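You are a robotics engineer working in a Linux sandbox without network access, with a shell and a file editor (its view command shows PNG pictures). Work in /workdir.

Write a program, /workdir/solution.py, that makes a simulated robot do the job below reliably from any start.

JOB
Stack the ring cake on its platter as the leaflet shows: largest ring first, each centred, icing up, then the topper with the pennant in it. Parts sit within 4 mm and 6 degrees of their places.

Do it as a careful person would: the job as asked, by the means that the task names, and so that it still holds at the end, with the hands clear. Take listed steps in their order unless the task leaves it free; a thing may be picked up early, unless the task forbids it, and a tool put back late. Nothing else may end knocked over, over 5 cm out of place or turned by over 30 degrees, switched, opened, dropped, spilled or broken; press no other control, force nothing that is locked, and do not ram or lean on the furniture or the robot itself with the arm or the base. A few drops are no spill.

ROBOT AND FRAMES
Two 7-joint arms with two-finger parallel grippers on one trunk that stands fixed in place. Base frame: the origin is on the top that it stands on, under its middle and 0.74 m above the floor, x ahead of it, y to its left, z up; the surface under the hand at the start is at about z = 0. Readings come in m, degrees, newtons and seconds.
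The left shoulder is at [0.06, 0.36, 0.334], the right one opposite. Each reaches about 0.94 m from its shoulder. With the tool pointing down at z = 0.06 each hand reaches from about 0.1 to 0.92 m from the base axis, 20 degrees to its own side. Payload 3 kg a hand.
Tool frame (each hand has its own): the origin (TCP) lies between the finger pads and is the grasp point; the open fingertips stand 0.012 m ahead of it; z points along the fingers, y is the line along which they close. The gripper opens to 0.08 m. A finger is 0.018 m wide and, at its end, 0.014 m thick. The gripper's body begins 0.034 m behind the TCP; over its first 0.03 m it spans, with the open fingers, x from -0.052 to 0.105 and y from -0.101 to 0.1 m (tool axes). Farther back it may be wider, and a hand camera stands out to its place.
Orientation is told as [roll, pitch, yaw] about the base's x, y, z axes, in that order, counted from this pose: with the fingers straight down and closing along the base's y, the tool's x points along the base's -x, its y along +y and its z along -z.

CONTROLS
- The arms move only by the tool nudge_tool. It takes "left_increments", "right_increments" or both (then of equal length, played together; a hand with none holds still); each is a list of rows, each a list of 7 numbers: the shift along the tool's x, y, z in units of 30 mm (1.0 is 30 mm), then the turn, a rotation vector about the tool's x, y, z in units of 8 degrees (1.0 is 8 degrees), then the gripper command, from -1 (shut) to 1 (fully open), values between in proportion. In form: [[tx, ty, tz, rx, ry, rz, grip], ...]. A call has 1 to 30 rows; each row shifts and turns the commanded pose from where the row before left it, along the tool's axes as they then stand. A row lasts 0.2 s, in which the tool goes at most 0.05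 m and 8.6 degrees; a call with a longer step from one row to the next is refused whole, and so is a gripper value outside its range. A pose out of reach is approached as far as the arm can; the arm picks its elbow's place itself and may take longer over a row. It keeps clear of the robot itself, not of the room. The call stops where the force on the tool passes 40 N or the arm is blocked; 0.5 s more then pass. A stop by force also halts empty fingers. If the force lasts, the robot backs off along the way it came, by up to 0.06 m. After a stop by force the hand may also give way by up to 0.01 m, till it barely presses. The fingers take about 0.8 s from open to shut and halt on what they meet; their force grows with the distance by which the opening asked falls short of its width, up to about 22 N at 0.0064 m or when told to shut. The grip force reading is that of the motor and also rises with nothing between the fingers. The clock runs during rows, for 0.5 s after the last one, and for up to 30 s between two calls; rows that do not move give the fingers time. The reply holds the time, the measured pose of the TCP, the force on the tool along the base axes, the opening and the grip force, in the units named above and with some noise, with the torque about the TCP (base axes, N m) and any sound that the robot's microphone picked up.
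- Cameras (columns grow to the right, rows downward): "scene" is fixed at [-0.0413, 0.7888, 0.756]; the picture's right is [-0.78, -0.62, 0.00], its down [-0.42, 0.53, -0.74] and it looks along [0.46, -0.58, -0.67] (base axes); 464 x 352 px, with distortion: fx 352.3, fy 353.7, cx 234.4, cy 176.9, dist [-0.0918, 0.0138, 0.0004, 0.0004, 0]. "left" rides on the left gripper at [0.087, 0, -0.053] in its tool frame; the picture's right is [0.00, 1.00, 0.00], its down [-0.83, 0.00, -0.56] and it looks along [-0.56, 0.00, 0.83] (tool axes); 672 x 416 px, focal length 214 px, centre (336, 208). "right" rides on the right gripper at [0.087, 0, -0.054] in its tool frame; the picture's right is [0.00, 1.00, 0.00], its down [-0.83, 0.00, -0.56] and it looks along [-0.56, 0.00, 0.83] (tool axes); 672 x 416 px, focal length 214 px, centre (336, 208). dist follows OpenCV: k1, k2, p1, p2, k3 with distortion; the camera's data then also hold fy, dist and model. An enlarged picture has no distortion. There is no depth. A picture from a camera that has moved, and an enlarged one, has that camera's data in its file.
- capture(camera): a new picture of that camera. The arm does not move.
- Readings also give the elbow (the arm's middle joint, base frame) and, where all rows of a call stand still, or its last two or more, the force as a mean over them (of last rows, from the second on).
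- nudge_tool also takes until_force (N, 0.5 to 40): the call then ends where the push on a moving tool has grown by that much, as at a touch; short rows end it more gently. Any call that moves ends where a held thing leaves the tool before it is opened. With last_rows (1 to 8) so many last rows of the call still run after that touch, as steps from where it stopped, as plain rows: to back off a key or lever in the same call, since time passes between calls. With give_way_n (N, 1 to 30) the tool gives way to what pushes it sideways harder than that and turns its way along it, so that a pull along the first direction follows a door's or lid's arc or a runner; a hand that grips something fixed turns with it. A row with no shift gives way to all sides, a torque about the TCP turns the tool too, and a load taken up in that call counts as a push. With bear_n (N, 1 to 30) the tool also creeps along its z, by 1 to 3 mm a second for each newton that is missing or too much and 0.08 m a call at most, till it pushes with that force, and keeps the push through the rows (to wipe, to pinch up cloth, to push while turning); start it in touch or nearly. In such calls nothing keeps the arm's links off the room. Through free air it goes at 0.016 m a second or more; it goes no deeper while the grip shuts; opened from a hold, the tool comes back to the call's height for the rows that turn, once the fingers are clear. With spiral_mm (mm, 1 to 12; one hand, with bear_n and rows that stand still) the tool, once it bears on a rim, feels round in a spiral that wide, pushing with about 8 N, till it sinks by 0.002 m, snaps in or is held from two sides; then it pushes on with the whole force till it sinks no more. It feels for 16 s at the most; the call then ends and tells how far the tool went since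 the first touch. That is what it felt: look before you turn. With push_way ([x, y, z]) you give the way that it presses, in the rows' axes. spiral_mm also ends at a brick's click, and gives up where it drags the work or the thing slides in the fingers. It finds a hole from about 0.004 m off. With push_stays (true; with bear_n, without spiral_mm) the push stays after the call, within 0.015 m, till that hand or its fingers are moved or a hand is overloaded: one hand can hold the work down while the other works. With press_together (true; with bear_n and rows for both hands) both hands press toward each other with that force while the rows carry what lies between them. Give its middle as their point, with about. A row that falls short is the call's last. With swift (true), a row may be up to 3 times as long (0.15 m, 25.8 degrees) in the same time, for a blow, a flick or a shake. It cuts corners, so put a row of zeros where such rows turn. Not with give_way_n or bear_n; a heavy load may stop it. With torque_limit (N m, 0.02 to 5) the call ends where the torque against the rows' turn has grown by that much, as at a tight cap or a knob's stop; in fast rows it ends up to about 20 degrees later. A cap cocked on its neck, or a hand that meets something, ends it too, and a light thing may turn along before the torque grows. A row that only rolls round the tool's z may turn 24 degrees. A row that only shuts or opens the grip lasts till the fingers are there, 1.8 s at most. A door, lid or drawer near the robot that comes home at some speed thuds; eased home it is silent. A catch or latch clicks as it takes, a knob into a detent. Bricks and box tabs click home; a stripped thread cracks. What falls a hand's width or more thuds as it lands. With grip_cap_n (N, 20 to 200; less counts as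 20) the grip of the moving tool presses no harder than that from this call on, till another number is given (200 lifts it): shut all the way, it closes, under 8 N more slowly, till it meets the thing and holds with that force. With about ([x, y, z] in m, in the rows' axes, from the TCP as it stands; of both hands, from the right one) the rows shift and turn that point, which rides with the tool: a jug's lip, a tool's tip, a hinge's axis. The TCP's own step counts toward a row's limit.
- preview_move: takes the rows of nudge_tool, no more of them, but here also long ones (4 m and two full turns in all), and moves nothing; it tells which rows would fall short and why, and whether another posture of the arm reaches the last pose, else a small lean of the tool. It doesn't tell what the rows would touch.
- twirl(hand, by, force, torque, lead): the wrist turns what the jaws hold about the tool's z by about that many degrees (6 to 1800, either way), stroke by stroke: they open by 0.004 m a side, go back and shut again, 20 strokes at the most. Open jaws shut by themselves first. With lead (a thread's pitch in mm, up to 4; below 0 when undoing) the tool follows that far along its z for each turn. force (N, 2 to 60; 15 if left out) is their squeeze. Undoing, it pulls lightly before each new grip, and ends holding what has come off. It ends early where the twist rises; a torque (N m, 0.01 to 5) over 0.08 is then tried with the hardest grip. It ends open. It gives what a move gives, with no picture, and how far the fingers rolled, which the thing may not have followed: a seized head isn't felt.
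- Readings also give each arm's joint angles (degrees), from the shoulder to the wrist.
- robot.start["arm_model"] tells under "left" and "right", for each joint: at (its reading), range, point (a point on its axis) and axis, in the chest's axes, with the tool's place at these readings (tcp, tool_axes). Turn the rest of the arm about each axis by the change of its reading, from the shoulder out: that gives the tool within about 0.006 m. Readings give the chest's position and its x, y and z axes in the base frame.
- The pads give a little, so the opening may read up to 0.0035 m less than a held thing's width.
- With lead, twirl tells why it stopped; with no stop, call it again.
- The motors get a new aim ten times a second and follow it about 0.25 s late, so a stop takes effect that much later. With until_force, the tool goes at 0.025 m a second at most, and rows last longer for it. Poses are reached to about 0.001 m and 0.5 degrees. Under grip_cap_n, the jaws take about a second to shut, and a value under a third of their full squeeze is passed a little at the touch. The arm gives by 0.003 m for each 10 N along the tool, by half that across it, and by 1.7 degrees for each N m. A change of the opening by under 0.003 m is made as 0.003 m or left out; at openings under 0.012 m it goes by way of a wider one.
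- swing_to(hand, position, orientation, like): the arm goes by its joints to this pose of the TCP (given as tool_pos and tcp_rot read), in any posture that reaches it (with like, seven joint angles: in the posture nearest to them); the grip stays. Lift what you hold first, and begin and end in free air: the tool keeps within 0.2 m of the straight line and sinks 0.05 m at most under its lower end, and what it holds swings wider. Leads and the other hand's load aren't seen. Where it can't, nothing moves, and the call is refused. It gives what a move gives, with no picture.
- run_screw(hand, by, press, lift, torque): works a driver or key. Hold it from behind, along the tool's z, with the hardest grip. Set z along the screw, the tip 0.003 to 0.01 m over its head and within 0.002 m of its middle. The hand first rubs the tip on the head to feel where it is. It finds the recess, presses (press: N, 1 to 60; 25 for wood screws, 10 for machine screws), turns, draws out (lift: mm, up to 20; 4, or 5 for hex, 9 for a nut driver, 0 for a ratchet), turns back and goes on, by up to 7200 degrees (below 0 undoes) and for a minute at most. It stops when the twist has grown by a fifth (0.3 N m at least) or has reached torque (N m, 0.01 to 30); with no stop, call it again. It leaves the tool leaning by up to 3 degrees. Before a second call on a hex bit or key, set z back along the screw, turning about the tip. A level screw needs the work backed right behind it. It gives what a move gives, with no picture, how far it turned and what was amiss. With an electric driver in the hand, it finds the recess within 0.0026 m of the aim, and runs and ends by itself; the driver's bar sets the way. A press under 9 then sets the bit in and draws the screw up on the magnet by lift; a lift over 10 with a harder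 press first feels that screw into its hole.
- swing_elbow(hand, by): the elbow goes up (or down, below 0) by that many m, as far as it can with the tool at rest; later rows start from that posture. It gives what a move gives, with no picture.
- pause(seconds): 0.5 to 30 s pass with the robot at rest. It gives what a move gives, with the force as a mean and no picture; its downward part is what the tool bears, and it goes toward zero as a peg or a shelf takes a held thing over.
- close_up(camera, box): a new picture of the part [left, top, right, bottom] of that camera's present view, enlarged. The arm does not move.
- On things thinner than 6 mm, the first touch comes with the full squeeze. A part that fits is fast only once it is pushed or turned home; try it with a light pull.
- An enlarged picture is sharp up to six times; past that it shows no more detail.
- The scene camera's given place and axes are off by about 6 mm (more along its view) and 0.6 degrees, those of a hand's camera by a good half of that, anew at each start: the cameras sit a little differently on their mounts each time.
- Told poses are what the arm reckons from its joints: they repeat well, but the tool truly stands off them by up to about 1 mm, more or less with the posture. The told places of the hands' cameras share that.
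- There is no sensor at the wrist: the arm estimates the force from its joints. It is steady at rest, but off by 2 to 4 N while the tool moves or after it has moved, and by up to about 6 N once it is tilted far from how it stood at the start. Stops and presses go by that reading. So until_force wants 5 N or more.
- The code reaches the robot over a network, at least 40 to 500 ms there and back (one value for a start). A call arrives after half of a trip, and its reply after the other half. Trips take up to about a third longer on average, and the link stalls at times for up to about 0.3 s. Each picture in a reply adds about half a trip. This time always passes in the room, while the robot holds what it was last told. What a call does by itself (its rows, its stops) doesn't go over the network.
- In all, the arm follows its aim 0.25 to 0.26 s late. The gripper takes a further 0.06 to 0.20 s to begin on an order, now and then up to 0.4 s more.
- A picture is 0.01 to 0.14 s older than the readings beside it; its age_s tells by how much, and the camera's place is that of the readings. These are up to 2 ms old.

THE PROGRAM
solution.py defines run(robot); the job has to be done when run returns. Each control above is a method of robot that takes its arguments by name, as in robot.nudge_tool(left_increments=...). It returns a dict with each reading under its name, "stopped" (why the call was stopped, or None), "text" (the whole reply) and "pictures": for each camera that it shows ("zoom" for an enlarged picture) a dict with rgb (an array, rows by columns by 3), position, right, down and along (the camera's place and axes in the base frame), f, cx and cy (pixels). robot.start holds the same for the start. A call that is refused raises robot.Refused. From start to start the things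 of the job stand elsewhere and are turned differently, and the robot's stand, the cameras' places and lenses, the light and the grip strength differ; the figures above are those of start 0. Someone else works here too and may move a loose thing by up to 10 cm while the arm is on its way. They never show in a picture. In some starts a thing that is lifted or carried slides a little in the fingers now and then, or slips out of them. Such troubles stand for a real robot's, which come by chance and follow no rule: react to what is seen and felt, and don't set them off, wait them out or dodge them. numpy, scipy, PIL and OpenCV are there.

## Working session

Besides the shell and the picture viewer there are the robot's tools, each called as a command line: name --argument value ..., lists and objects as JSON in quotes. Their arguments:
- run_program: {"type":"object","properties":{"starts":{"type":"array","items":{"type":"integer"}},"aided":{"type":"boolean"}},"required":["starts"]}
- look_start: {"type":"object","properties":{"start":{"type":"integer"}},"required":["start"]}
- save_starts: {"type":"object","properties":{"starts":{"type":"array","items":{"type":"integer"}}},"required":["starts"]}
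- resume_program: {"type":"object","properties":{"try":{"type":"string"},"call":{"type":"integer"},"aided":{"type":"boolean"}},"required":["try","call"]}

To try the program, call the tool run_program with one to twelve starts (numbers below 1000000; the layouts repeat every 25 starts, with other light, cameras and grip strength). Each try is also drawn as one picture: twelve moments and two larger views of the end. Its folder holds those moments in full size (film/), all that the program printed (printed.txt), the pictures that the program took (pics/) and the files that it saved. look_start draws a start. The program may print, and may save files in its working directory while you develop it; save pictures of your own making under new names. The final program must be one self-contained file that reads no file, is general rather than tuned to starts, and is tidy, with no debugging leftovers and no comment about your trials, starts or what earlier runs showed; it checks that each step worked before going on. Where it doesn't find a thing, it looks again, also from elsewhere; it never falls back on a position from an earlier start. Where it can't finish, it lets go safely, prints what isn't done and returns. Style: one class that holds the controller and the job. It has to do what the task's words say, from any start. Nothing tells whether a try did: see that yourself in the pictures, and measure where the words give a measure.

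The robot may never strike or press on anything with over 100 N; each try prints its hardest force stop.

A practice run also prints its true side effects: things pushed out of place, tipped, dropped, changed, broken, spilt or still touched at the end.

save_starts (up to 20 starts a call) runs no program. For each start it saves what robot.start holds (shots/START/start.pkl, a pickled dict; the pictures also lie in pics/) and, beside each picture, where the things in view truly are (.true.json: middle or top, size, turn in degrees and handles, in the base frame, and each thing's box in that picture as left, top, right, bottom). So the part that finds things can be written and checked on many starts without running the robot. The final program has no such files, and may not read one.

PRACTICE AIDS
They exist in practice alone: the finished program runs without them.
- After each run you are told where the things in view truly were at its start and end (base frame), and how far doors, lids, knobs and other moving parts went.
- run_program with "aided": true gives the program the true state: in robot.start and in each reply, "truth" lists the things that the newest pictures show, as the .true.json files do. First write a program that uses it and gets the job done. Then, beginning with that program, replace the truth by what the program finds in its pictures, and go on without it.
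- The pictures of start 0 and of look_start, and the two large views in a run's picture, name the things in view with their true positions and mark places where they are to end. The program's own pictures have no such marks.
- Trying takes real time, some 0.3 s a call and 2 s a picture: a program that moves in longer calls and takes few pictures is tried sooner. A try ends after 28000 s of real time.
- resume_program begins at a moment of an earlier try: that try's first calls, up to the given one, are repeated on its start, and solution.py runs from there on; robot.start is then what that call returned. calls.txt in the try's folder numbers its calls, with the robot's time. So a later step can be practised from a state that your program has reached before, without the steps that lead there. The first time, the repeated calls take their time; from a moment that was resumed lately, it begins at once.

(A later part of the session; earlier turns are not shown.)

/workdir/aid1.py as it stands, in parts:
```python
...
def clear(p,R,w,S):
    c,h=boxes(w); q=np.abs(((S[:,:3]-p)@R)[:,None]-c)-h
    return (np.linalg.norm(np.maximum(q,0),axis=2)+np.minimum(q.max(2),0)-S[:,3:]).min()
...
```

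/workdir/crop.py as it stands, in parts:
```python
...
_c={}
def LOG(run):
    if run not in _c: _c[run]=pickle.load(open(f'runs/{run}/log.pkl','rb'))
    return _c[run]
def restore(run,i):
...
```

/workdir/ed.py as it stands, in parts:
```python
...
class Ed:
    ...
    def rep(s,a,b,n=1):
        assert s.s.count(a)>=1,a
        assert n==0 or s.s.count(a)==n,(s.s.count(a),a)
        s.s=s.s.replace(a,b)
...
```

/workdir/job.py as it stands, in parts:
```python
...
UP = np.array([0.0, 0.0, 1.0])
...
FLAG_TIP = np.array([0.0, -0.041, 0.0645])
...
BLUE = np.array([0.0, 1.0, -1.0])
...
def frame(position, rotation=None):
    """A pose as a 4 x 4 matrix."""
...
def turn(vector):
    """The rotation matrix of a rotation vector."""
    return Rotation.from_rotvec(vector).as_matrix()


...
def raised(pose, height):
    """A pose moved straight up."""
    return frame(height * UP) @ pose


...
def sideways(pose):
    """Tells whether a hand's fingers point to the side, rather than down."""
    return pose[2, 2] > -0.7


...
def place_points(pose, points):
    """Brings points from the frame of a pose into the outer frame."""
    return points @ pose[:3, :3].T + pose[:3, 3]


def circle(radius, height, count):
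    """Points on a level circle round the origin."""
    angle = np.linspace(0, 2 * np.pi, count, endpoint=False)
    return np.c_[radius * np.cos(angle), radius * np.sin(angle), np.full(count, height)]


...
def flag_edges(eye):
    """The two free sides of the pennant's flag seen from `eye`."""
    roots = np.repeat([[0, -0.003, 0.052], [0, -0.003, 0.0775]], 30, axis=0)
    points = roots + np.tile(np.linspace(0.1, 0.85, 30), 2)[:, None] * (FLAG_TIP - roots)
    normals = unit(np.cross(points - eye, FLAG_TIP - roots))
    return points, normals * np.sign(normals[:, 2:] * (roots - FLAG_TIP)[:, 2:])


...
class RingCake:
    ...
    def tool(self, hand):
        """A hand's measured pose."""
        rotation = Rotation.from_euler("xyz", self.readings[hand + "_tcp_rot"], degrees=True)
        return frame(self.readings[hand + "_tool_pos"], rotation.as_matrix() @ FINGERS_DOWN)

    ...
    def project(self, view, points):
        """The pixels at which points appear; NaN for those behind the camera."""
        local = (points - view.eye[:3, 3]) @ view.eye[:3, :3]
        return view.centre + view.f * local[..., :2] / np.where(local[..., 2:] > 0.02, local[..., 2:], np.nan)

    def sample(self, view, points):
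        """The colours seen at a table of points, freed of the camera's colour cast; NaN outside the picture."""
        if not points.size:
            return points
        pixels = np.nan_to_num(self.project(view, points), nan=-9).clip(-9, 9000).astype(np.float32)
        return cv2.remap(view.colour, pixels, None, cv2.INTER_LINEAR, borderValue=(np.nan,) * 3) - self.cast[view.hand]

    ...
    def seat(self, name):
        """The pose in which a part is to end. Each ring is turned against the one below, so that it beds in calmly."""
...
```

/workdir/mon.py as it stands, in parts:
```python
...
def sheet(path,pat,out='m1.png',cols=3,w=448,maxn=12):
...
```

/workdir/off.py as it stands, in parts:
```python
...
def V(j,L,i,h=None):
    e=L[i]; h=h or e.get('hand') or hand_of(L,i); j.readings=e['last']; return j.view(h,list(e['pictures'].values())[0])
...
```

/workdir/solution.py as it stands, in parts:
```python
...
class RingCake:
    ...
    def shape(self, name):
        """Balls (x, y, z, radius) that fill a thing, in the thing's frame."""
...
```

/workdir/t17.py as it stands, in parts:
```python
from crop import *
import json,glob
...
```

View /workdir/v236.png

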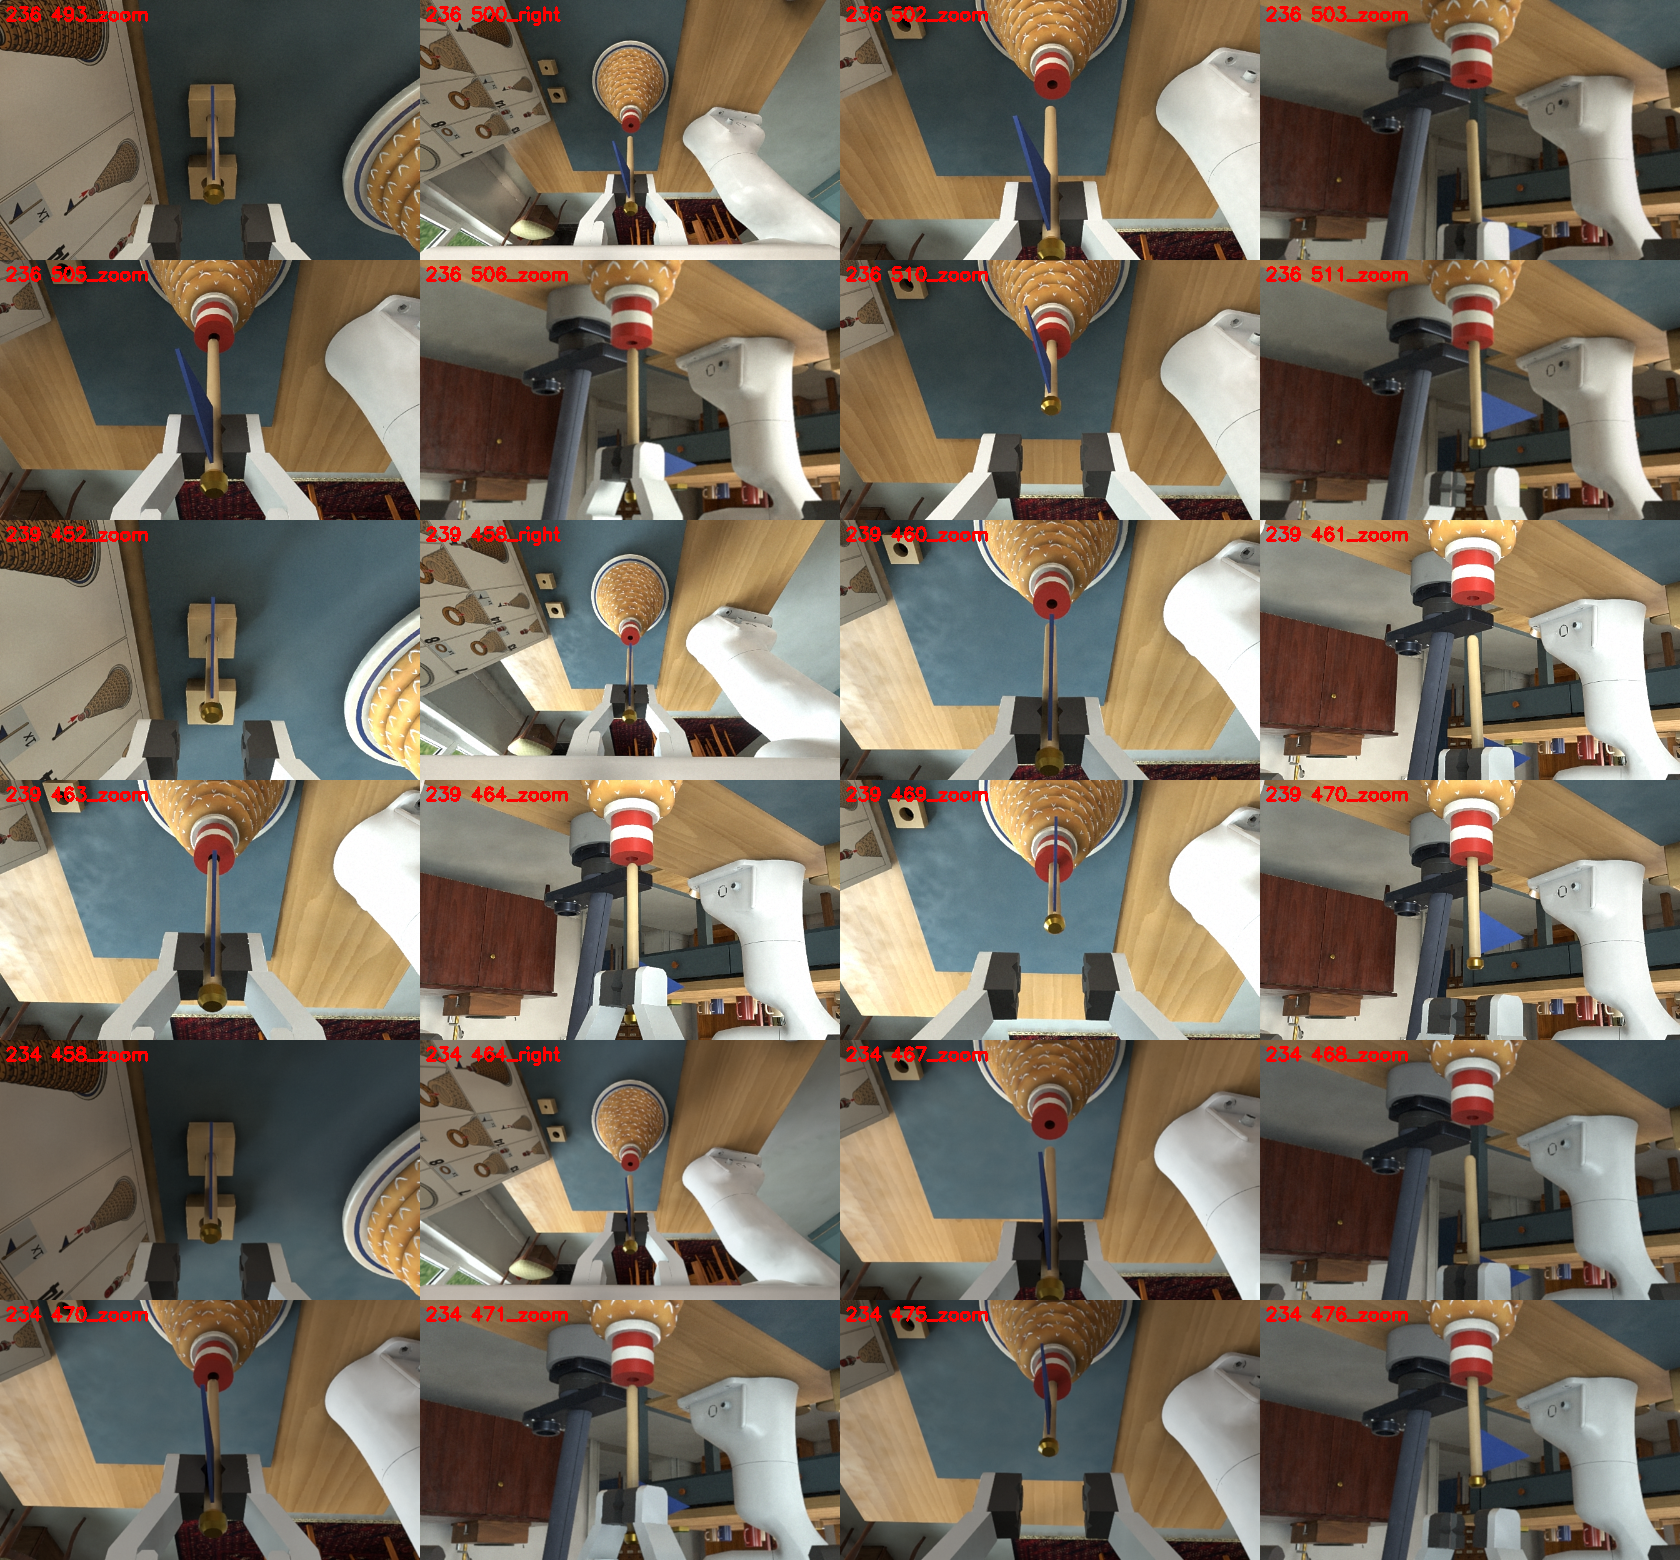

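View /workdir/runs/059_start236/film.png

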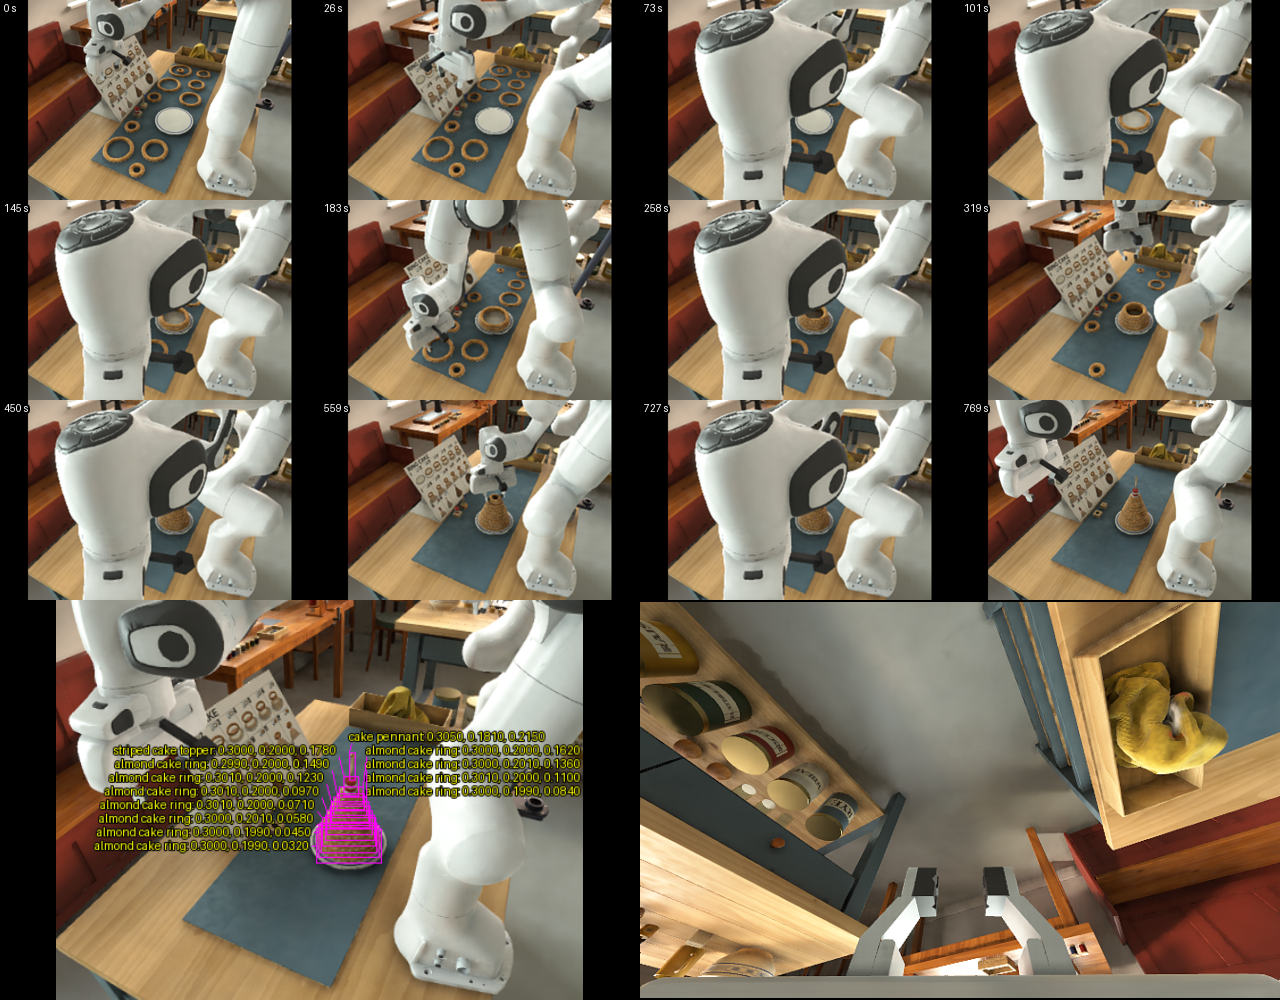

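```bash
cd /workdir; python - <<'E'
import cv2,json,numpy as np,glob
print(glob.glob('start0/pics/*'))
ims=[]
for n in ('scene','right','left'):
    im=cv2.imread('start0/pics/000_%s.png'%n); 
    m=(im[...,0]>200)&(im[...,2]>200)&(im[...,1]<80)
    ys,xs=np.nonzero(m); print(n,im.shape,len(xs) and (xs.min(),xs.max(),ys.min(),ys.max()))
    if len(xs):
        c=im[max(ys.min()-15,0):ys.max()+15,max(xs.min()-15,0):xs.max()+15]; s=560/max(c.shape[:2])
        c=cv2.resize(c,None,fx=s,fy=s,interpolation=cv2.INTER_CUBIC); o=np.zeros((560,560,3),np.uint8); o[:c.shape[0],:c.shape[1]]=c[:560,:560]; ims.append(o)
im=cv2.imread('runs/058_start223/pics/478_right.png')[0:160,230:672]; s=560*len(ims)/im.shape[1]
im=cv2.resize(im,(560*len(ims),int(160*s)),interpolation=cv2.INTER_CUBIC)
cv2.imwrite('vmark.png',np.vstack([np.hstack(ims),im]))
E
sed -n 316,418p solution.py; cat dev.py | head -120
```

```text
['start0/pics/000_scene.png', 'start0/pics/000_left.json', 'start0/pics/000_left.png', 'start0/pics/000_scene.json', 'start0/pics/000_right.png', 'start0/pics/000_right.json']
scene (352, 464, 3) (np.int64(110), np.int64(348), np.int64(64), np.int64(345))
right (416, 672, 3) (np.int64(133), np.int64(671), np.int64(0), np.int64(275))
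left (416, 672, 3) (np.int64(0), np.int64(456), np.int64(0), np.int64(364))
                spans.append((-half, half, *sorted((side * opening / 2, side * (opening / 2 + thick))), back, front))
        spans = np.array(spans)
        centres, halves = (spans[:, ::2] + spans[:, 1::2]) / 2, (spans[:, 1::2] - spans[:, ::2]) / 2
        if load:
            shape = self.shape(load[0])[::2]
            centres = np.vstack([centres, place_points(load[1], shape[:, :3])])
            halves = np.vstack([halves, 0.8 * np.repeat(shape[:, 3:], 3, axis=1)])
        return centres, halves

    def clearance(self, pose, boxes, balls):
        """The smallest gap between the boxes of a hand in a pose and the balls, up to 0.05 m."""
        local = (balls[:, :3] - pose[:3, 3]) @ pose[:3, :3]
        near = (np.abs(local[:, :2]).max(1) < 0.18) & (local[:, 2] < 0.14)
        outside = np.abs(local[near, None] - boxes[0]) - boxes[1]
        gaps = np.linalg.norm(np.maximum(outside, 0), axis=2) + np.minimum(outside.max(2), 0) - balls[near, 3:]
        return gaps.min(initial=0.05)

    def travel(self, hand, goal):
        """Brings a hand to a pose, once the other one is out of the way."""
        if OTHER[hand] in self.working and not self.park(OTHER[hand]):
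            return False
        self.working.add(hand)
        self.hand = hand
        return self.swing(hand, goal)

    def swing(self, hand, goal):
        """Brings a hand to a pose by its joints, high above everything."""
        start, above = (raised(pose, max(0, SWING_HEIGHT + 0.1 * sideways(pose) - pose[2, 3]))
                        for pose in (self.aim[hand], goal))
        self.move(hand, [start], step=0.048, settle=0)
        if self.aim[hand][2, 3] < start[2, 3] - 0.04:
            return False
        flange = above[:3, 3] - 0.207 * above[:3, 2] - self.shoulder[hand]
        wrist = (100, 60, -140) if sideways(goal) else (0, 60, self.posture(hand, above)[2])
        like = np.r_[-SIDE[hand] * np.degrees(np.arctan2(flange[1], flange[0])), 0, 0, 120, wrist]
        angles = Rotation.from_matrix(above[:3, :3] @ FINGERS_DOWN).as_euler("xyz", degrees=True)
        try:
            self.readings = self.robot.swing_to(hand=hand, position=above[:3, 3].tolist(),
                                                orientation=angles.tolist(), like=like.tolist())
        except self.robot.Refused:
            return not sideways(goal) and self.cross(hand, goal)
        self.aim[hand] = self.tool(hand) if self.readings["stopped"] else above
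        return not self.readings["stopped"] and self.move(hand, [goal], step=0.048)

    def cross(self, hand, goal):
        """Brings a hand to a pose by a low arc that keeps it and its load clear of all things."""
        start, load, base = self.aim[hand], self.held[hand], self.shoulder[hand]
        ends = np.array([start[:3, 3], goal[:3, 3]]) - base
        swing = np.radians(SIDE[hand] * (self.posture(hand, goal)[2] - self.posture(hand, start)[2]))
        swing += np.diff(np.arctan2(ends[:, 1], ends[:, 0]))[0]
        lean = Rotation.from_matrix((turn(swing * UP) @ start[:3, :3]).T @ goal[:3, :3]).as_rotvec()
        step = 0.028 if load else 0.04
        count = int(max(np.linalg.norm((ends[1] - ends[0])[:2]) / step,
                        np.degrees(np.hypot(swing, np.linalg.norm(lean))) / 7.5)) + 1
        nearest = min(0.34, *np.hypot(ends[:, 0], ends[:, 1]))
        boxes = self.hand_boxes(self.opening[hand], load)
        balls = self.obstacles(load and load[0])
        margin, floor = (0.016, 0.028) if load else (0.025, 0.05)
        path = []
        for part in np.linspace(0, 1, count + 1):
            point = ends[0] + part * (ends[1] - ends[0])
            point[:2] *= max(1, nearest / np.hypot(*point[:2]))
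            pose = frame(base + point, turn(part * swing * UP) @ start[:3, :3] @ turn(part * lean))
            if load:
                pose[2, 3] = min(start[2, 3], goal[2, 3])
            lowest = (place_points(pose, boxes[0])[:, 2] - boxes[1] @ np.abs(pose[2, :3])).min()
            pose[2, 3] += max(0, BOARD_HEIGHT + floor - lowest)
            while self.clearance(pose, boxes, balls) < margin and pose[2, 3] < 0.4:
                pose[2, 3] += 0.005
            path.append(pose)
        heights = np.array([pose[2, 3] for pose in path])
        heights = np.max([heights, np.r_[heights[1:], 0], np.r_[0, heights[:-1]]], axis=0)
        heights = np.minimum(np.maximum.accumulate(heights), np.maximum.accumulate(heights[::-1])[::-1])
        for pose, height in zip(path, heights):
            pose[2, 3] = height
        return self.move(hand, path + [goal], step=0.04 if load else 0.048)

    def park(self, hand):
        """Puts a hand out of the way, beside its shoulder."""
        parked = self.swing(hand, frame(self.shoulder[hand] + [0.13, 0.35 * SIDE[hand], 0.02], facing(30 * SIDE[hand])))
        if parked:
            self.working.discard(hand)
        return parked

    def look_down(self, hand, spot, height):
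        """Brings a camera, that of `hand` if it can, over a spot, facing down, and takes a picture."""
        balls, rotations = self.obstacles(), [facing(yaw, 20) for yaw in range(0, 360, 15)]
        over = [frame(np.r_[spot[:2], height] - rotation @ CAMERA, rotation) for rotation in rotations]
        for hand in (hand, OTHER[hand]):
            boxes, roll = self.hand_boxes(self.opening[hand]), self.posture(hand, self.aim[hand])[2]
            poses = [pose for pose in over if self.ease(hand, pose) > 0 and self.clearance(pose, boxes, balls) > 0.025]
            poses.sort(key=lambda pose: abs(self.posture(hand, pose)[2] - roll) / 180 - self.ease(hand, pose))
            if poses and not self.held[hand] and self.travel(hand, poses[0]):
                return self.look(hand)
        return None

    # ------------------------------------------------------------------ vision

    def view(self, hand, picture):
        """A picture, as logarithms of its colours, with the camera's corrected pose."""
        axes = Rotation.from_matrix(np.c_[picture["right"], picture["down"], picture["along"]]).as_matrix()
        return SimpleNamespace(hand=hand, tool=self.tool(hand), opening=self.readings[hand + "_gripper_width"],
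                               eye=frame(picture["position"], axes) @ self.mount[hand],
import sys,pickle,time; sys.path.insert(0,'/workdir')
from job import *
def key(t):
    k=t['name'].split()[-1]
    return k
class Spy:
    """logs every call; keeps the truth"""
    def __init__(s,robot):
        s.r=robot; s.start=robot.start; s.Refused=robot.Refused; s.log=[]; s.T={}; s.tag=''; s.held=None; s.time=0; s.last=robot.start; s.upd('start',robot.start,{})
    def upd(s,m,r,kw):
        if 'time' in r: s.time=r['time']; s.last=r
        for t in r.get('truth',[]):
            k=key(t)
            if k=='ring': k=int(round(max(t['size'])*100)*10)
            if k in s.T and k!=s.held and k not in('t-shirt',) and np.linalg.norm(np.subtract(t['centre'],s.T[k]['centre']))>.0025: print('   MOVED',k,s.T[k]['centre'],t['centre'],'tilt',t.get('tilt'),m,s.time,'L',s.last['left_tool_pos'],'R',s.last['right_tool_pos'])
            s.T[k]=t
        if r.get('stopped') or r.get('heard') or 'out of reach' in r.get('text',''): print('   !',s.time,m,str(r.get('stopped'))[:110],r.get('heard'),[l[:200] for l in r.get('text','').split('\n') if 'out of reach' in l][:1] or '')
        s.log.append(dict(m=m,hand=kw.get('camera'),tag=s.tag,r={k:v for k,v in r.items() if k not in('text','truth','pictures')},pictures=r.get('pictures'),T=dict(s.T),held=s.held,last={k:v for k,v in s.last.items() if k.startswith(('left','right','time'))}))
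    def __getattr__(s,m):
        f=getattr(s.r,m)
        def call(**kw):
            try: r=f(**kw)
            except s.Refused as e: print('   REFUSED',m,kw if m=='swing_to' else '',e); raise
            s.upd(m,r,kw); return r
        return call

def true(T,k):
    t=T[k]; c=np.array(t['centre'],float); f,tp=t['foot_top_z']
    if k in RINGS: c[2]-=.0066
    elif k=='platter': c[2]=tp
    elif k=='topper': c[2]=tp-.031
    else: c+=[0,.0185,0]; c[2]=f
    return frame(c)
mm=lambda v:','.join('%.1f'%x for x in np.asarray(v)*1000)
brief=lambda t:t and '%s tilt %s yaw %s'%(t['centre'],t['tilt'],t['yaw'])
class Dev(RingCake):
    """the real program, with a log of what it believes against the truth"""
    inject={}; count=None; rng=None; lifted=False
    def err(s,k,pose):
        if k not in s.robot.T: return '?'
        if s.robot.T[k]['tilt']>8 or pose[2,2]<.99: return 'FALLEN mid %s tilt %.0f head %.0f | %s'%(place_points(pose,np.array({'topper':[0,0,.0105],'pennant':[0,-.0185,.0425]}.get(k,[0,0,.0065]))).round(3).tolist(),np.degrees(np.arccos(min(1,pose[2,2]))),np.degrees(np.arctan2(pose[1,2],pose[0,2])),brief(s.robot.T[k]))
        return mm((pose-true(s.robot.T,k))[:3,3])
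    def look(s,hand,point=None,zoom=1.0):
        s.robot.tag=' '.join([sys._getframe(2 if sys._getframe(1).f_code.co_name in('<listcomp>','look_down') else 1).f_code.co_name,str(getattr(s,'now',''))]); v=super().look(hand,point,zoom); s.robot.log[-1]['state']=dict(things=dict(s.things),stack=list(s.stack),held=dict(s.held),mount=dict(s.mount),board=s.board,fixtures=s.fixtures,opening=dict(s.opening),working=set(s.working)); s.robot.tag=''; return v
    def nudge(s,h,rows,**o):
        if s.count is not None and s.held[h] and 'until_force' not in o:
            if s.count<len(rows):
                rows=[list(r) for r in rows[:s.count+1]]+[[0.]*7]; s.count=None; g=rows[0][6]
                for r in rows[-2:]: r[6]=min(1,g+.5)
                super().nudge(h,rows); print('   INJECT',s.held[h][0],s.readings[h+'_tool_pos'],'call',len(s.robot.log)-1); super().nudge(h,[[0.]*6+[g]]*2); return 'the held thing left the tool'
            s.count-=len(rows)
        return super().nudge(h,rows,**o)
    def pick(s,h,name,grip):
        s.count=None; ok=super().pick(h,name,grip)
        if ok and s.inject.get(name,0)>s.rng.random(): s.count=int(s.rng.integers(0,17)); s.inject={**s.inject,name:s.inject[name]/4}
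        return ok
    def fit(s,*a,**k):
        r=super().fit(*a,**k); s.share=r[1]; s.best=max(getattr(s,'best',0),min(r[1].values())); return r
    def survey(s):
        ok=super().survey(); print('survey',ok,s.board.round(3).tolist(),s.robot.time,' '.join('%s:%s'%(k,s.err(k,p)) for k,p in s.things.items())); return ok
    def enlarge(s,view,name):
        v,p=super().enlarge(view,name); w=s.sample(v,place_points(p,circle(mid_radius(name)+.0048,.0115,720))[None])@WARM; print('   ZOOM',name,'%.2f'%s.share[name],s.err(name,p),'icing %.2f'%np.mean(w<.7*np.nanmedian(w))); return v,p
    def hole_is_clear(s,view,name,pose):
        radii = np.r_[mid_radius(name), (name / 2000 - RING_WALL) * np.linspace(0.3, 0.85, 8)]; g=np.exp(s.sample(view,np.stack([place_points(pose, circle(radius, RING_HEIGHT / 2, 90)) for radius in radii])))@WARM
        ok=super().hole_is_clear(view,name,pose); print('   HOLE',name,'%.2f'%(np.nanpercentile(g[1:],92)/np.nanmedian(g[0])),'' if ok else 'FAIL'); return ok
    def browning(s,name,upper):
        r=super().browning(name,upper); s.sp=getattr(s,'sp',[])[-1:]+[r]; return r
    def find_turn(s,name):
        super().find_turn(name); yaw=lambda k:np.degrees(np.arctan2(s.things[k][1,0],s.things[k][0,0])); T=s.robot.T
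        if any(x is None for x in s.sp): print('   TURN',name,'FAIL',[x is None for x in s.sp]); return
        m=180*np.fft.irfft(np.sum(s.sp[1]*s.sp[0].conj(),0),360); i=m.argmax(); far=np.abs((np.arange(360)-i+180)%360-180)>15; mir=180*np.fft.irfft(np.sum(s.sp[1]*s.sp[0],0),360)
        print('   TURN',name,'%.2f/%.2f mirror %.2f'%(m[i],m[far].max(),mir.max()),'rel %.0f'%(yaw(name)-yaw(name+10)),'true',T[name]['yaw']-T[name+10]['yaw'],'err %.0f'%((yaw(name)-yaw(name+10)-T[name]['yaw']+T[name+10]['yaw']+180)%360-180))
    def plan_detour(s,name): return s.plan(name,True)
    def plan(s,name,detour=False):
        s.now=name; r=super().plan_detour(name) if detour else super().plan(name)
        f=lambda T:(T[:3,3].round(3).tolist(),round(np.degrees(np.arctan2(-T[0,1],T[1,1]))),round(np.degrees(np.arccos(min(1,-T[2,2])))))
        print('DETOUR' if detour else 'PLAN',name,r and (r[0],f(s.things[name]@r[1]),f(r[2])),s.robot.time,len(s.robot.log)-1); return r
    def see(s,view,name,*a):
        s.best=0; ok=super().see(view,name,*a); print('   see',name,'%.2f'%s.best,s.err(name,s.things[name]),'' if ok else 'FAIL'); return ok
    def spot(s,name,views,ways=None):
        s.best=0; ok=super().spot(name,views,ways)
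        if len(views)<4 or not ok: print('   SPOT',name,ok,'%.2f'%s.best,s.err(name,s.things[name]) if ok else brief(s.robot.T.get(name)),len(s.robot.log)-1)
        return ok
    def take_hold(s,h,name):
        s.robot.held=name; ok=super().take_hold(h,name); print('   grip',round(s.opening[h],4),s.readings[h+'_gripper_width'],s.readings[h+'_gripper_force'],'z',s.readings[h+'_tool_pos'][2],'' if ok else 'FAIL'); return ok
    def let_go(s,h,name):
        s.count=None; super().let_go(h,name); s.robot.held=None
    def lower(s,h,path,step=.002):
        r=super().lower(h,path,step)
        if r>.0005: print('   SHORT',mm([r]),s.readings[h+'_wrist_force'])
        return r
    def see_held(s,h):
        s.best=0; name,old=s.held[h]; r=super().see_held(h)
        print('   held',name,'%.2f'%s.best,'UNSEEN %s'%brief(s.robot.T.get(name)) if r is None else 'd %s err %s tilt %.1f/%s'%(mm(s.tool(h)[:3,:3]@(r-old)[:3,3]),s.err(name,s.tool(h)@r),np.degrees(np.arccos(min(1,(s.tool(h)@r)[2,2]))),s.robot.T[name]['tilt']),s.readings[h+'_gripper_width'],s.readings[h+'_gripper_force']); return r
    def check_hold(s,h):
        name=s.held[h][0]; ok=super().check_hold(h)
        if not ok: print('   LOST',name,s.readings[h+'_tool_pos'],s.robot.time)
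        return ok
    def sight_pennant(s,h,g):
        s.best=0; r=super().sight_pennant(h,g); print('   sight %.2f'%s.best,'FAIL' if r is None else (mm(r[:3,3]-place_points(s.things['topper'],.031*UP)),np.degrees(r[:2,2]).round(1).tolist(),s.err('topper',s.things['topper']))); return r
    def plan_sweep(s,name):
        r=super().plan_sweep(name); print('SWEEP',name,r and (r[0],r[1][:3,3].round(3).tolist(),r[2].round(3).tolist(),r[1][:3,2].round(2).tolist()),len(s.robot.log)-1); return r
    skip=()
    def attempt(s,name):
        if name not in s.skip: super().attempt(name)
    def check(s,name):
        if name in s.skip: s.skip.remove(name); return True
        ok=super().check(name); T=s.robot.T; print('   check',name,'' if ok else 'FAIL',name in s.things and mm((s.things[name]-s.seat(name))[:3,3]),'true',mm((true(T,name)-true(T,'platter'))[:3,3]),T[name]['tilt'],s.robot.time); return ok
def resumed(spy,cases):
    import os,crop; here=os.getcwd(); os.chdir('/workdir')
    for run,i,name in cases:
        if abs(crop.LOG(run)[i]['last']['time']-spy.start['time'])<2: break
    else: print('NO CASE',spy.start['time'])
    L,j0,v=crop.restore(run,i); os.chdir(here); j=Dev.__new__(Dev); j.__dict__.update(j0.__dict__); j.robot=spy; spy.T={**L[i]['T'],**spy.T}
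    j.readings={**L[i]['last'],**spy.start}; spy.last=j.readings; j.aim={h:j.tool(h) for h in HANDS}; j.hand=v.hand; j.skip=list(PARTS[:PARTS.index(name)])
    j.home=dict(next(e for e in L if 'state' in e and e['tag'].startswith('pick'))['state']['things']); j.survey=lambda:(j.check(name),True)[1]; return j
def run(robot,inject={},cases=None):
    sys.stdout=open('out.txt','w',buffering=1); spy=Spy(robot); j=resumed(spy,cases) if cases else Dev(spy); j.inject=inject; j.rng=np.random.default_rng(1 if cases else int(np.asarray(robot.start['pictures']['scene']['rgb']).sum()))
    try: j.run()
    except Exception:
```

View /workdir/vmark.png

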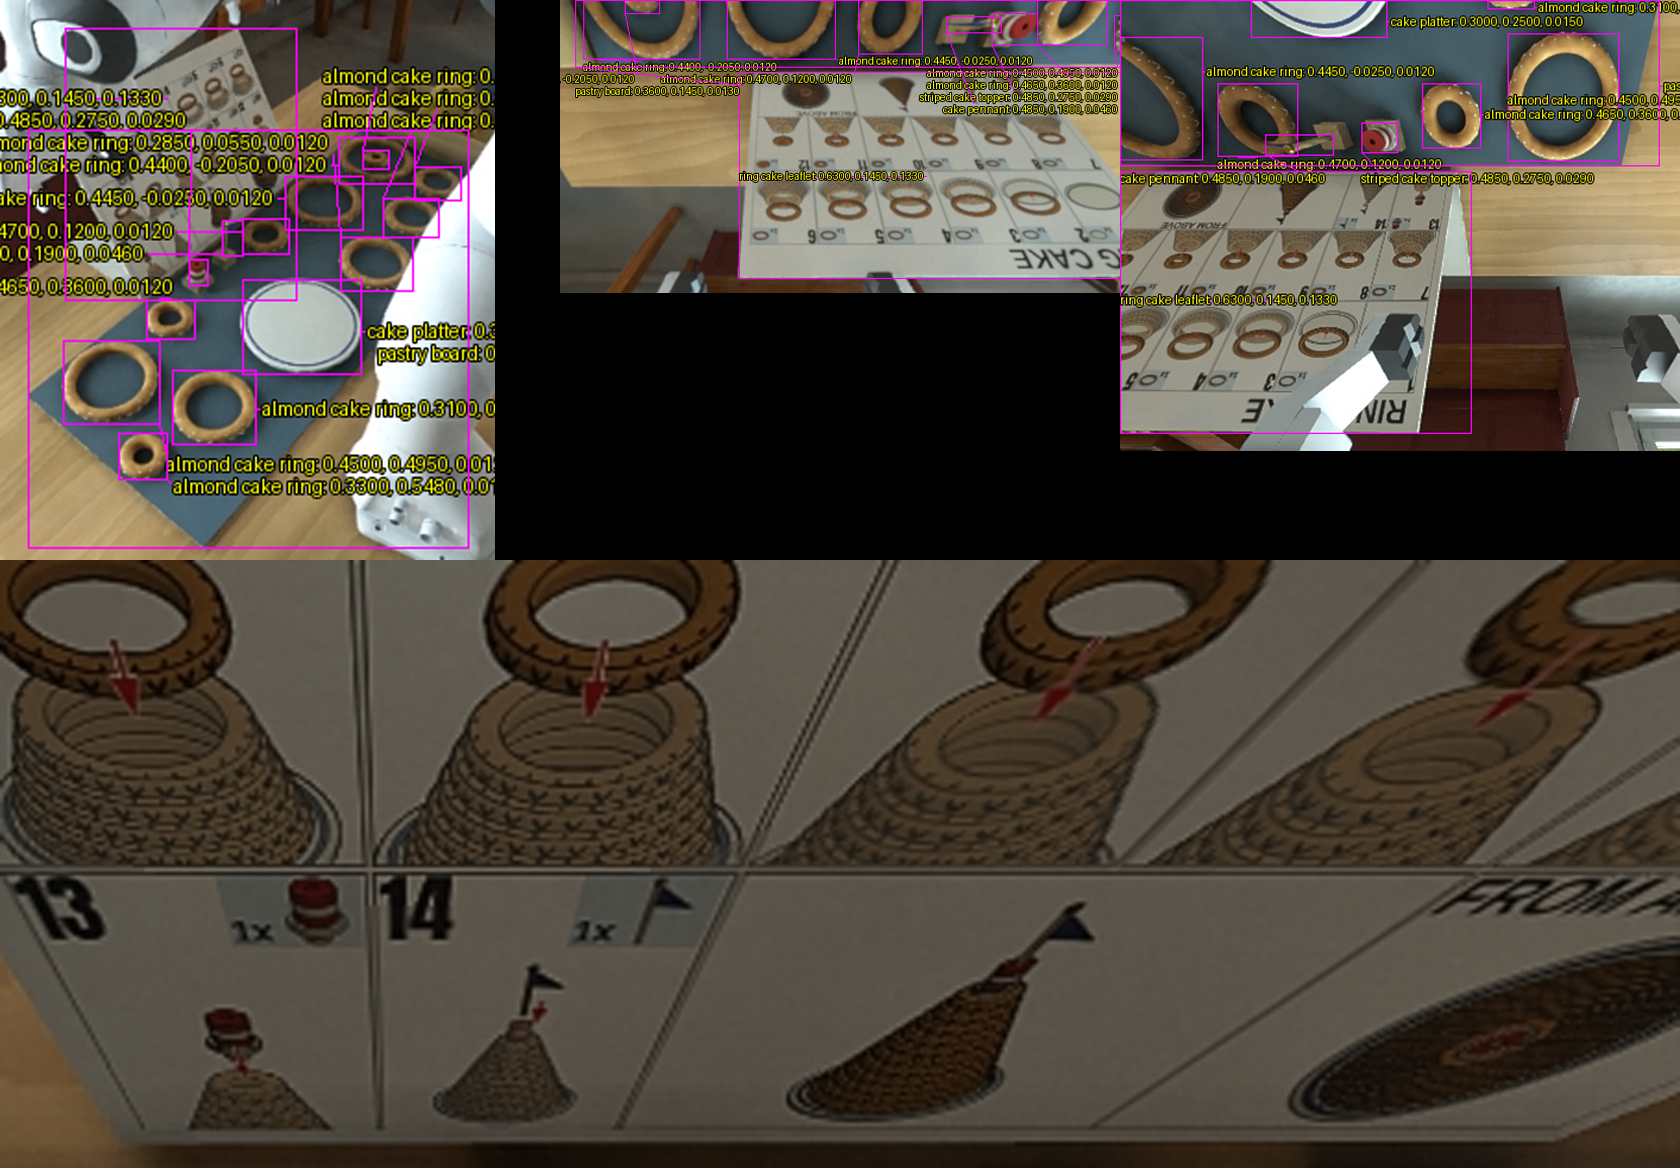

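```bash
cd /workdir; sed -n 1,30p crop.py; sed -n 120,140p dev.py; cat ed.py; cat rep.sh; ls runs/*/log.pkl* 2>/dev/null | awk -F/ '{print $2}' | tr '\n' ' '; nproc
```

```text
from off import *
def crop(run,i,k,half=.06,size=330,c=None):
    L=LOG(run); i=near(L,i); e=L[i]; p=list(e['pictures'].values())[0]; c=np.array(e['T'][k]['centre'] if c is None else c)-p['position']; z=c@p['along']; u=np.array([c@p['right'],c@p['down']])/z*p['f']+[p['cx'],p['cy']]
    w=int(p['f']/z*half); im=cv2.getRectSubPix(p['rgb'],(2*w,2*w),tuple(map(float,u))); im=cv2.resize(im,(size,size),interpolation=cv2.INTER_CUBIC)[...,::-1].copy(); cv2.putText(im,f'{run[-7:]} {i}',(2,12),0,.4,(0,255,255)); return im
def near(L,i):
    while 'state' not in L[i]: i-=1
    return i
_c={}
def LOG(run):
    if run not in _c: _c[run]=pickle.load(open(f'runs/{run}/log.pkl','rb'))
    return _c[run]
def restore(run,i):
    L=LOG(run); k=int(run.split('start')[1]); j=RingCake(SimpleNamespace(start=pickle.load(open(f'shots/{k%25}/start.pkl','rb'))))
    i=near(L,i); st=L[i]['state']
    for a in('things','held','mount','opening'): setattr(j,a,dict(st[a]))
    j.stack=list(st['stack']); j.board=st['board']; j.fixtures=st['fixtures']; j.working=set(st['working'])
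    g=j.ground(0); j.area=np.all(np.abs(g[..., :2] - j.board.mean(0)) < np.ptp(j.board, axis=0) / 2 + 0.02, axis=2)
    b=(j.board,j.area,j.fixtures); j.find_board([V(j,L,n) for n in [n for n,x in enumerate(L) if x['tag'].startswith('survey') and 'state' in x][:2]]); j.board,j.area,j.fixtures=b
    v=V(j,L,i); j.aim={h:j.tool(h) for h in HANDS}
    return L,j,v
if __name__=='__main__':
    sheet([crop('031_start19',403,'pennant',.08),crop('031_start21',327,'pennant',.08),crop('031_start21',335,'pennant',.08),crop('031_start16',221,70,.1),crop('031_start20',310,'topper',.05),crop('031_start21',327,'pennant',.08,c=[.508,.089,.009])],3)
    except Exception:
        import traceback; traceback.print_exc(file=sys.stdout)
    finally:
        try: spy.capture(camera='scene')
        except Exception: pass
        print('END',' '.join('%s:%s'%(k,','.join('%.0f'%x for x in (true(spy.T,k)-true(spy.T,'platter'))[:2,3]*1000)+('/%d'%spy.T[k]['tilt'] if spy.T[k]['tilt']>2 else '')) for k in PARTS if k in spy.T),spy.time)
        pickle.dump(spy.log,open('log.pkl','wb'))
import re
class Ed:
    def __init__(s,f='job.py'): s.f=f; s.s=open(f).read()
    def rep(s,a,b,n=1):
        assert s.s.count(a)>=1,a
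        assert n==0 or s.s.count(a)==n,(s.s.count(a),a)
        s.s=s.s.replace(a,b)
    def method(s,name,new):
        m=re.search(r'^    def %s\(.*?(?=^    def |^    # ---|^\ndef run)'%name,s.s,re.S|re.M); assert m,name
        s.s=s.s[:m.start()]+(new.strip('\n')+'\n\n' if new else '')+s.s[m.end():]
    def __enter__(s): return s
    def __exit__(s,t,*a):
        if t is None: open(s.f,'w').write(s.s)
for d in runs/$1_start*; do echo "== $d $(grep -E '^END' $d/out.txt | cut -c5-)"; grep -E "FAIL|LOST|INJECT|UNSEEN|DETOUR|SWEEP|SPOT|REFUSED|Not in|Error|would|blocked|None [0-9]" $d/out.txt | grep -v "^   !.*\(left the tool\|as was asked\)" | cut -c1-${2:-130} | head -${3:-10}; grep -E "^   held" $d/out.txt | awk '$4=="d"{split($5,a,","); if (a[3]<-2.5||a[1]*a[1]+a[2]*a[2]>6) print}' | cut -c1-80; done
009_start0 009_start1 009_start2 009_start3 009_start4 009_start5 009_start6 009_start7 009_start8 009_start9 011_start0 011_start1 011_start10 011_start3 011_start5 011_start6 011_start7 011_start8 012_start0 012_start3 012_start5 013_start1 013_start5 031_start17 033_start21 034_start20 035_start21 038_start19 057_start17 057_start219 057_start220 057_start52 2
```

```bash
cd /workdir; cat off.py | head -30; df -h /workdir | tail -1; cp job.py job_v9_backup.py; python - <<'E'
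from ed import Ed
with Ed() as e:
    e.rep('''    def sight_pennant(self, hand, guesses):''','''    def follow_flag(self, views, pose):
        """Turns the pennant's pose about its stick till the flag lies on the blue in the views."""
        roots = np.outer(np.linspace(0.054, 0.076, 5), UP)
        flag = np.vstack([roots + part * (FLAG_TIP - roots) for part in np.linspace(0.45, 0.95, 11)])
        poses = [pose @ frame(0, turn(angle * UP)) for angle in np.radians(np.arange(-40, 41))]
        points = np.stack([place_points(turned, flag) for turned in poses])
        blue = sum(np.nan_to_num(-self.sample(view, points) @ BLUE).clip(0, 0.5).mean(1) for view in views)
        return poses[blue.argmax()] if np.ptp(blue) > 0.15 else pose

    def sight_pennant(self, hand, guesses):''')
    e.rep('''        return poses["pennant"]
''','''        return self.follow_flag(views, poses["pennant"])
''')
E
cat > t60.py <<'E'
from crop import *
import glob
for run in [p.split('/')[1] for p in sorted(glob.glob('runs/0[3-9]*/log.pkl'))]:
    L=LOG(run); idx=[i for i,e in enumerate(L) if e['tag'].startswith('sight_pennant') and 'state' in e]
    for a,b in zip(idx[::2],idx[1::2]):
        try: _,j,v2=restore(run,b)
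        except Exception as x: print(run,'ERR',x); break
        v1=V(j,L,a); h=v1.hand
        held=j.held[h]; base=j.tool(h)@held[1] if held else frame(j.seat('pennant')[:3,3],j.things['pennant'][:3,:3])
        it=iter([v1,v2]); j.look=lambda *a,**k:next(it)
        ff=j.follow_flag; out={}
        def f(views,pose):
            roots = np.outer(np.linspace(0.054, 0.076, 5), UP)
            flag = np.vstack([roots + part * (FLAG_TIP - roots) for part in np.linspace(0.45, 0.95, 11)])
            pts=np.stack([place_points(pose @ frame(0, turn(x * UP)), flag) for x in np.radians(np.arange(-40, 41))])
            out['b']=[np.nan_to_num(-j.sample(v, pts) @ BLUE).clip(0, 0.5).mean(1) for v in views]; return ff(views,pose)
        j.follow_flag=f
        p=j.sight_pennant(h,[raised(base,-z) for z in (0,.003,.006,.009)])
        if p is None: print(run,b,'None'); continue
        print(run,b,'held' if held else 'free','side' if sideways(j.aim[h]) else 'down','est %.1f'%(np.degrees(np.arctan2(p[1,0],p[0,0]))-90),'true',L[b]['T']['pennant']['yaw'],['%d %.2f-%.2f'%(x.argmax()-40,x.min(),x.max()) for x in out['b']])
    _c.clear()
E
sed -i 's/^from crop import \*/from crop import *\nfrom crop import _c/' t60.py; timeout 550 python t60.py
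```

```text
"""offline harness"""
import pickle,time,sys,numpy as np,cv2
from job import *
from types import SimpleNamespace
def load(run):
    L=pickle.load(open(f'runs/{run}/log.pkl','rb')); k=int(run.split('start')[1])
    st=pickle.load(open(f'shots/{k%25}/start.pkl','rb'))
    j=RingCake(SimpleNamespace(start=st)); j.area=1.0; return L,j
def hand_of(L,i):
    while not any(h in (L[i]['pictures'] or {}) for h in HANDS): i-=1
    return [h for h in HANDS if h in L[i]['pictures']][0]
def V(j,L,i,h=None):
    e=L[i]; h=h or e.get('hand') or hand_of(L,i); j.readings=e['last']; return j.view(h,list(e['pictures'].values())[0])
def true(e,k):
    t=e['T'][k]; c=np.array(t['centre'],float); f,tp=t['foot_top_z']
    if k in RINGS: c[2]-=.0066
    elif k=='platter': c[2]=tp
    elif k=='topper': c[2]=tp-.031
    else: c+=[0,.0185,0]; c[2]=f
    return frame(c)
def draw(j,v,poses,reach=.002,k=1):
    im=cv2.resize((np.exp(v.colour)-8).clip(0,255).astype(np.uint8)[...,::-1],None,fx=k,fy=k,interpolation=cv2.INTER_CUBIC)
    for n,p in poses.items():
        P,N,o,px=j.edges(v,n,p,reach,j.screens(n,poses))
        for u,oo,w in zip(j.project(v,P),o,j.project(v,P+np.nan_to_num(o)[:,None]*N)):
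            u=(u+.5)*k; w=(w+.5)*k
            cv2.circle(im,(int(u[0]),int(u[1])),0 if k==1 else 1,(0,255,0) if abs(oo)<.0008 else (0,0,255),-1)
    return im
def sheet(ims,cols,out='m1.png'):
    while len(ims)%cols: ims.append(0*ims[0])
/dev/vda        252G  4.5G   77G   6% /
034_start20 ERR zero-size array to reduction operation fmin which has no identity
035_start21 ERR zero-size array to reduction operation fmin which has no identity
038_start19 ERR zero-size array to reduction operation fmin which has no identity
057_start17 439 held down est -93.1 true -91.0 ['-3 0.00-0.49', '-3 0.00-0.26']
057_start17 442 held down est -92.0 true -91.0 ['-2 0.00-0.50', '0 0.00-0.29']
057_start17 447 free down est -92.0 true -92.0 ['-1 0.00-0.49', '-32 0.00-0.50']
057_start219 453 held down est -93.0 true -89.0 ['-3 0.00-0.36', '0 0.00-0.31']
057_start219 456 held down est -92.1 true -89.0 ['-2 0.00-0.44', '4 0.01-0.34']
057_start219 461 free down est -90.1 true -89.0 ['0 0.00-0.50', '-29 0.00-0.50']
057_start220 438 held down est -98.1 true -94.0 ['-8 0.00-0.47', '-2 0.00-0.24']
057_start220 441 held down est -98.1 true -95.0 ['-8 0.00-0.48', '-2 0.00-0.24']
057_start220 446 free down est -96.1 true -95.0 ['-6 0.00-0.48', '-19 0.00-0.49']
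057_start52 438 held down est -92.0 true -89.0 ['-2 0.01-0.43', '2 0.00-0.29']
057_start52 441 held down est -91.0 true -89.0 ['-1 0.00-0.48', '5 0.00-0.33']
057_start52 444 held down est -90.0 true -89.0 ['0 0.00-0.47', '3 0.00-0.32']
057_start52 449 free down est -89.0 true -89.0 ['1 0.00-0.47', '-29 0.00-0.50']
```

```bash
cd /workdir; cat > t61.py <<'E'
from crop import *
ims=[]
for run,b in (('057_start219',453),('057_start220',438),('057_start52',438),('057_start17',439)):
    L,j,v2=restore(run,b); v1=V(j,L,b-1); h=v1.hand; held=j.held[h]; base=j.tool(h)@held[1]
    it=iter([v1,v2]); j.look=lambda *a,**k:next(it); j.follow_flag=lambda v,p:p
    p=j.sight_pennant(h,[raised(base,-z) for z in (0,.003,.006)]); yaw=np.degrees(np.arctan2(p[1,0],p[0,0]))-90; t=L[b]['T']['pennant']
    print(run,t['centre'],t['yaw'],t['tilt'],t['size'],'fit yaw',yaw,p[:3,3],np.degrees(p[:2,2]), 'in tool',(np.linalg.inv(j.tool(h))@p)[:3,3])
    p=p@frame(0,turn(np.radians(t['yaw']-yaw)*UP)); k=3
    im=cv2.resize((np.exp(v1.colour)-8).clip(0,255).astype(np.uint8)[...,::-1],None,fx=k,fy=k,interpolation=cv2.INTER_CUBIC)
    for q,c in ((np.outer(np.linspace(0,.085,18),UP),(0,255,0)),(flag_edges(np.array([.01,-.08,.12]))[0][::3],(0,0,255)),(FLAG_TIP[None],(0,255,255))):
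        for u in (j.project(v1,place_points(p,q))+.5)*k: cv2.circle(im,(int(u[0]),int(u[1])),2,c,-1)
    ims.append(im[250:,858:1158])
sheet(ims,4)
E
python t61.py
```

```text
057_start219 [0.299, 0.23, 0.261] -89.0 3 [0.046, 0.009, 0.084] fit yaw -89.98884284892988 [0.29831607 0.25132662 0.21989883] [ 0.95473122 -2.00911386] in tool [-0.00017327  0.00040737  0.0708004 ]
057_start220 [0.298, 0.231, 0.262] -94.0 3 [0.046, 0.009, 0.084] fit yaw -90.0838506180961 [0.29797108 0.2519798  0.22042762] [ 1.32312852 -1.90635522] in tool [-0.00047853  0.0006078   0.06987355]
057_start52 [0.299, 0.229, 0.261] -89.0 3 [0.046, 0.009, 0.084] fit yaw -89.98801592110843 [0.29878908 0.24963708 0.21956756] [ 1.06700673 -1.85979272] in tool [-0.0005808   0.0003121   0.07013084]
057_start17 [0.3, 0.18, 0.261] -91.0 3 [0.046, 0.009, 0.084] fit yaw -90.0769756435007 [0.30098841 0.20068378 0.21921754] [ 1.09080918 -2.26021041] in tool [-0.00069513 -0.00066142  0.07039029]
```

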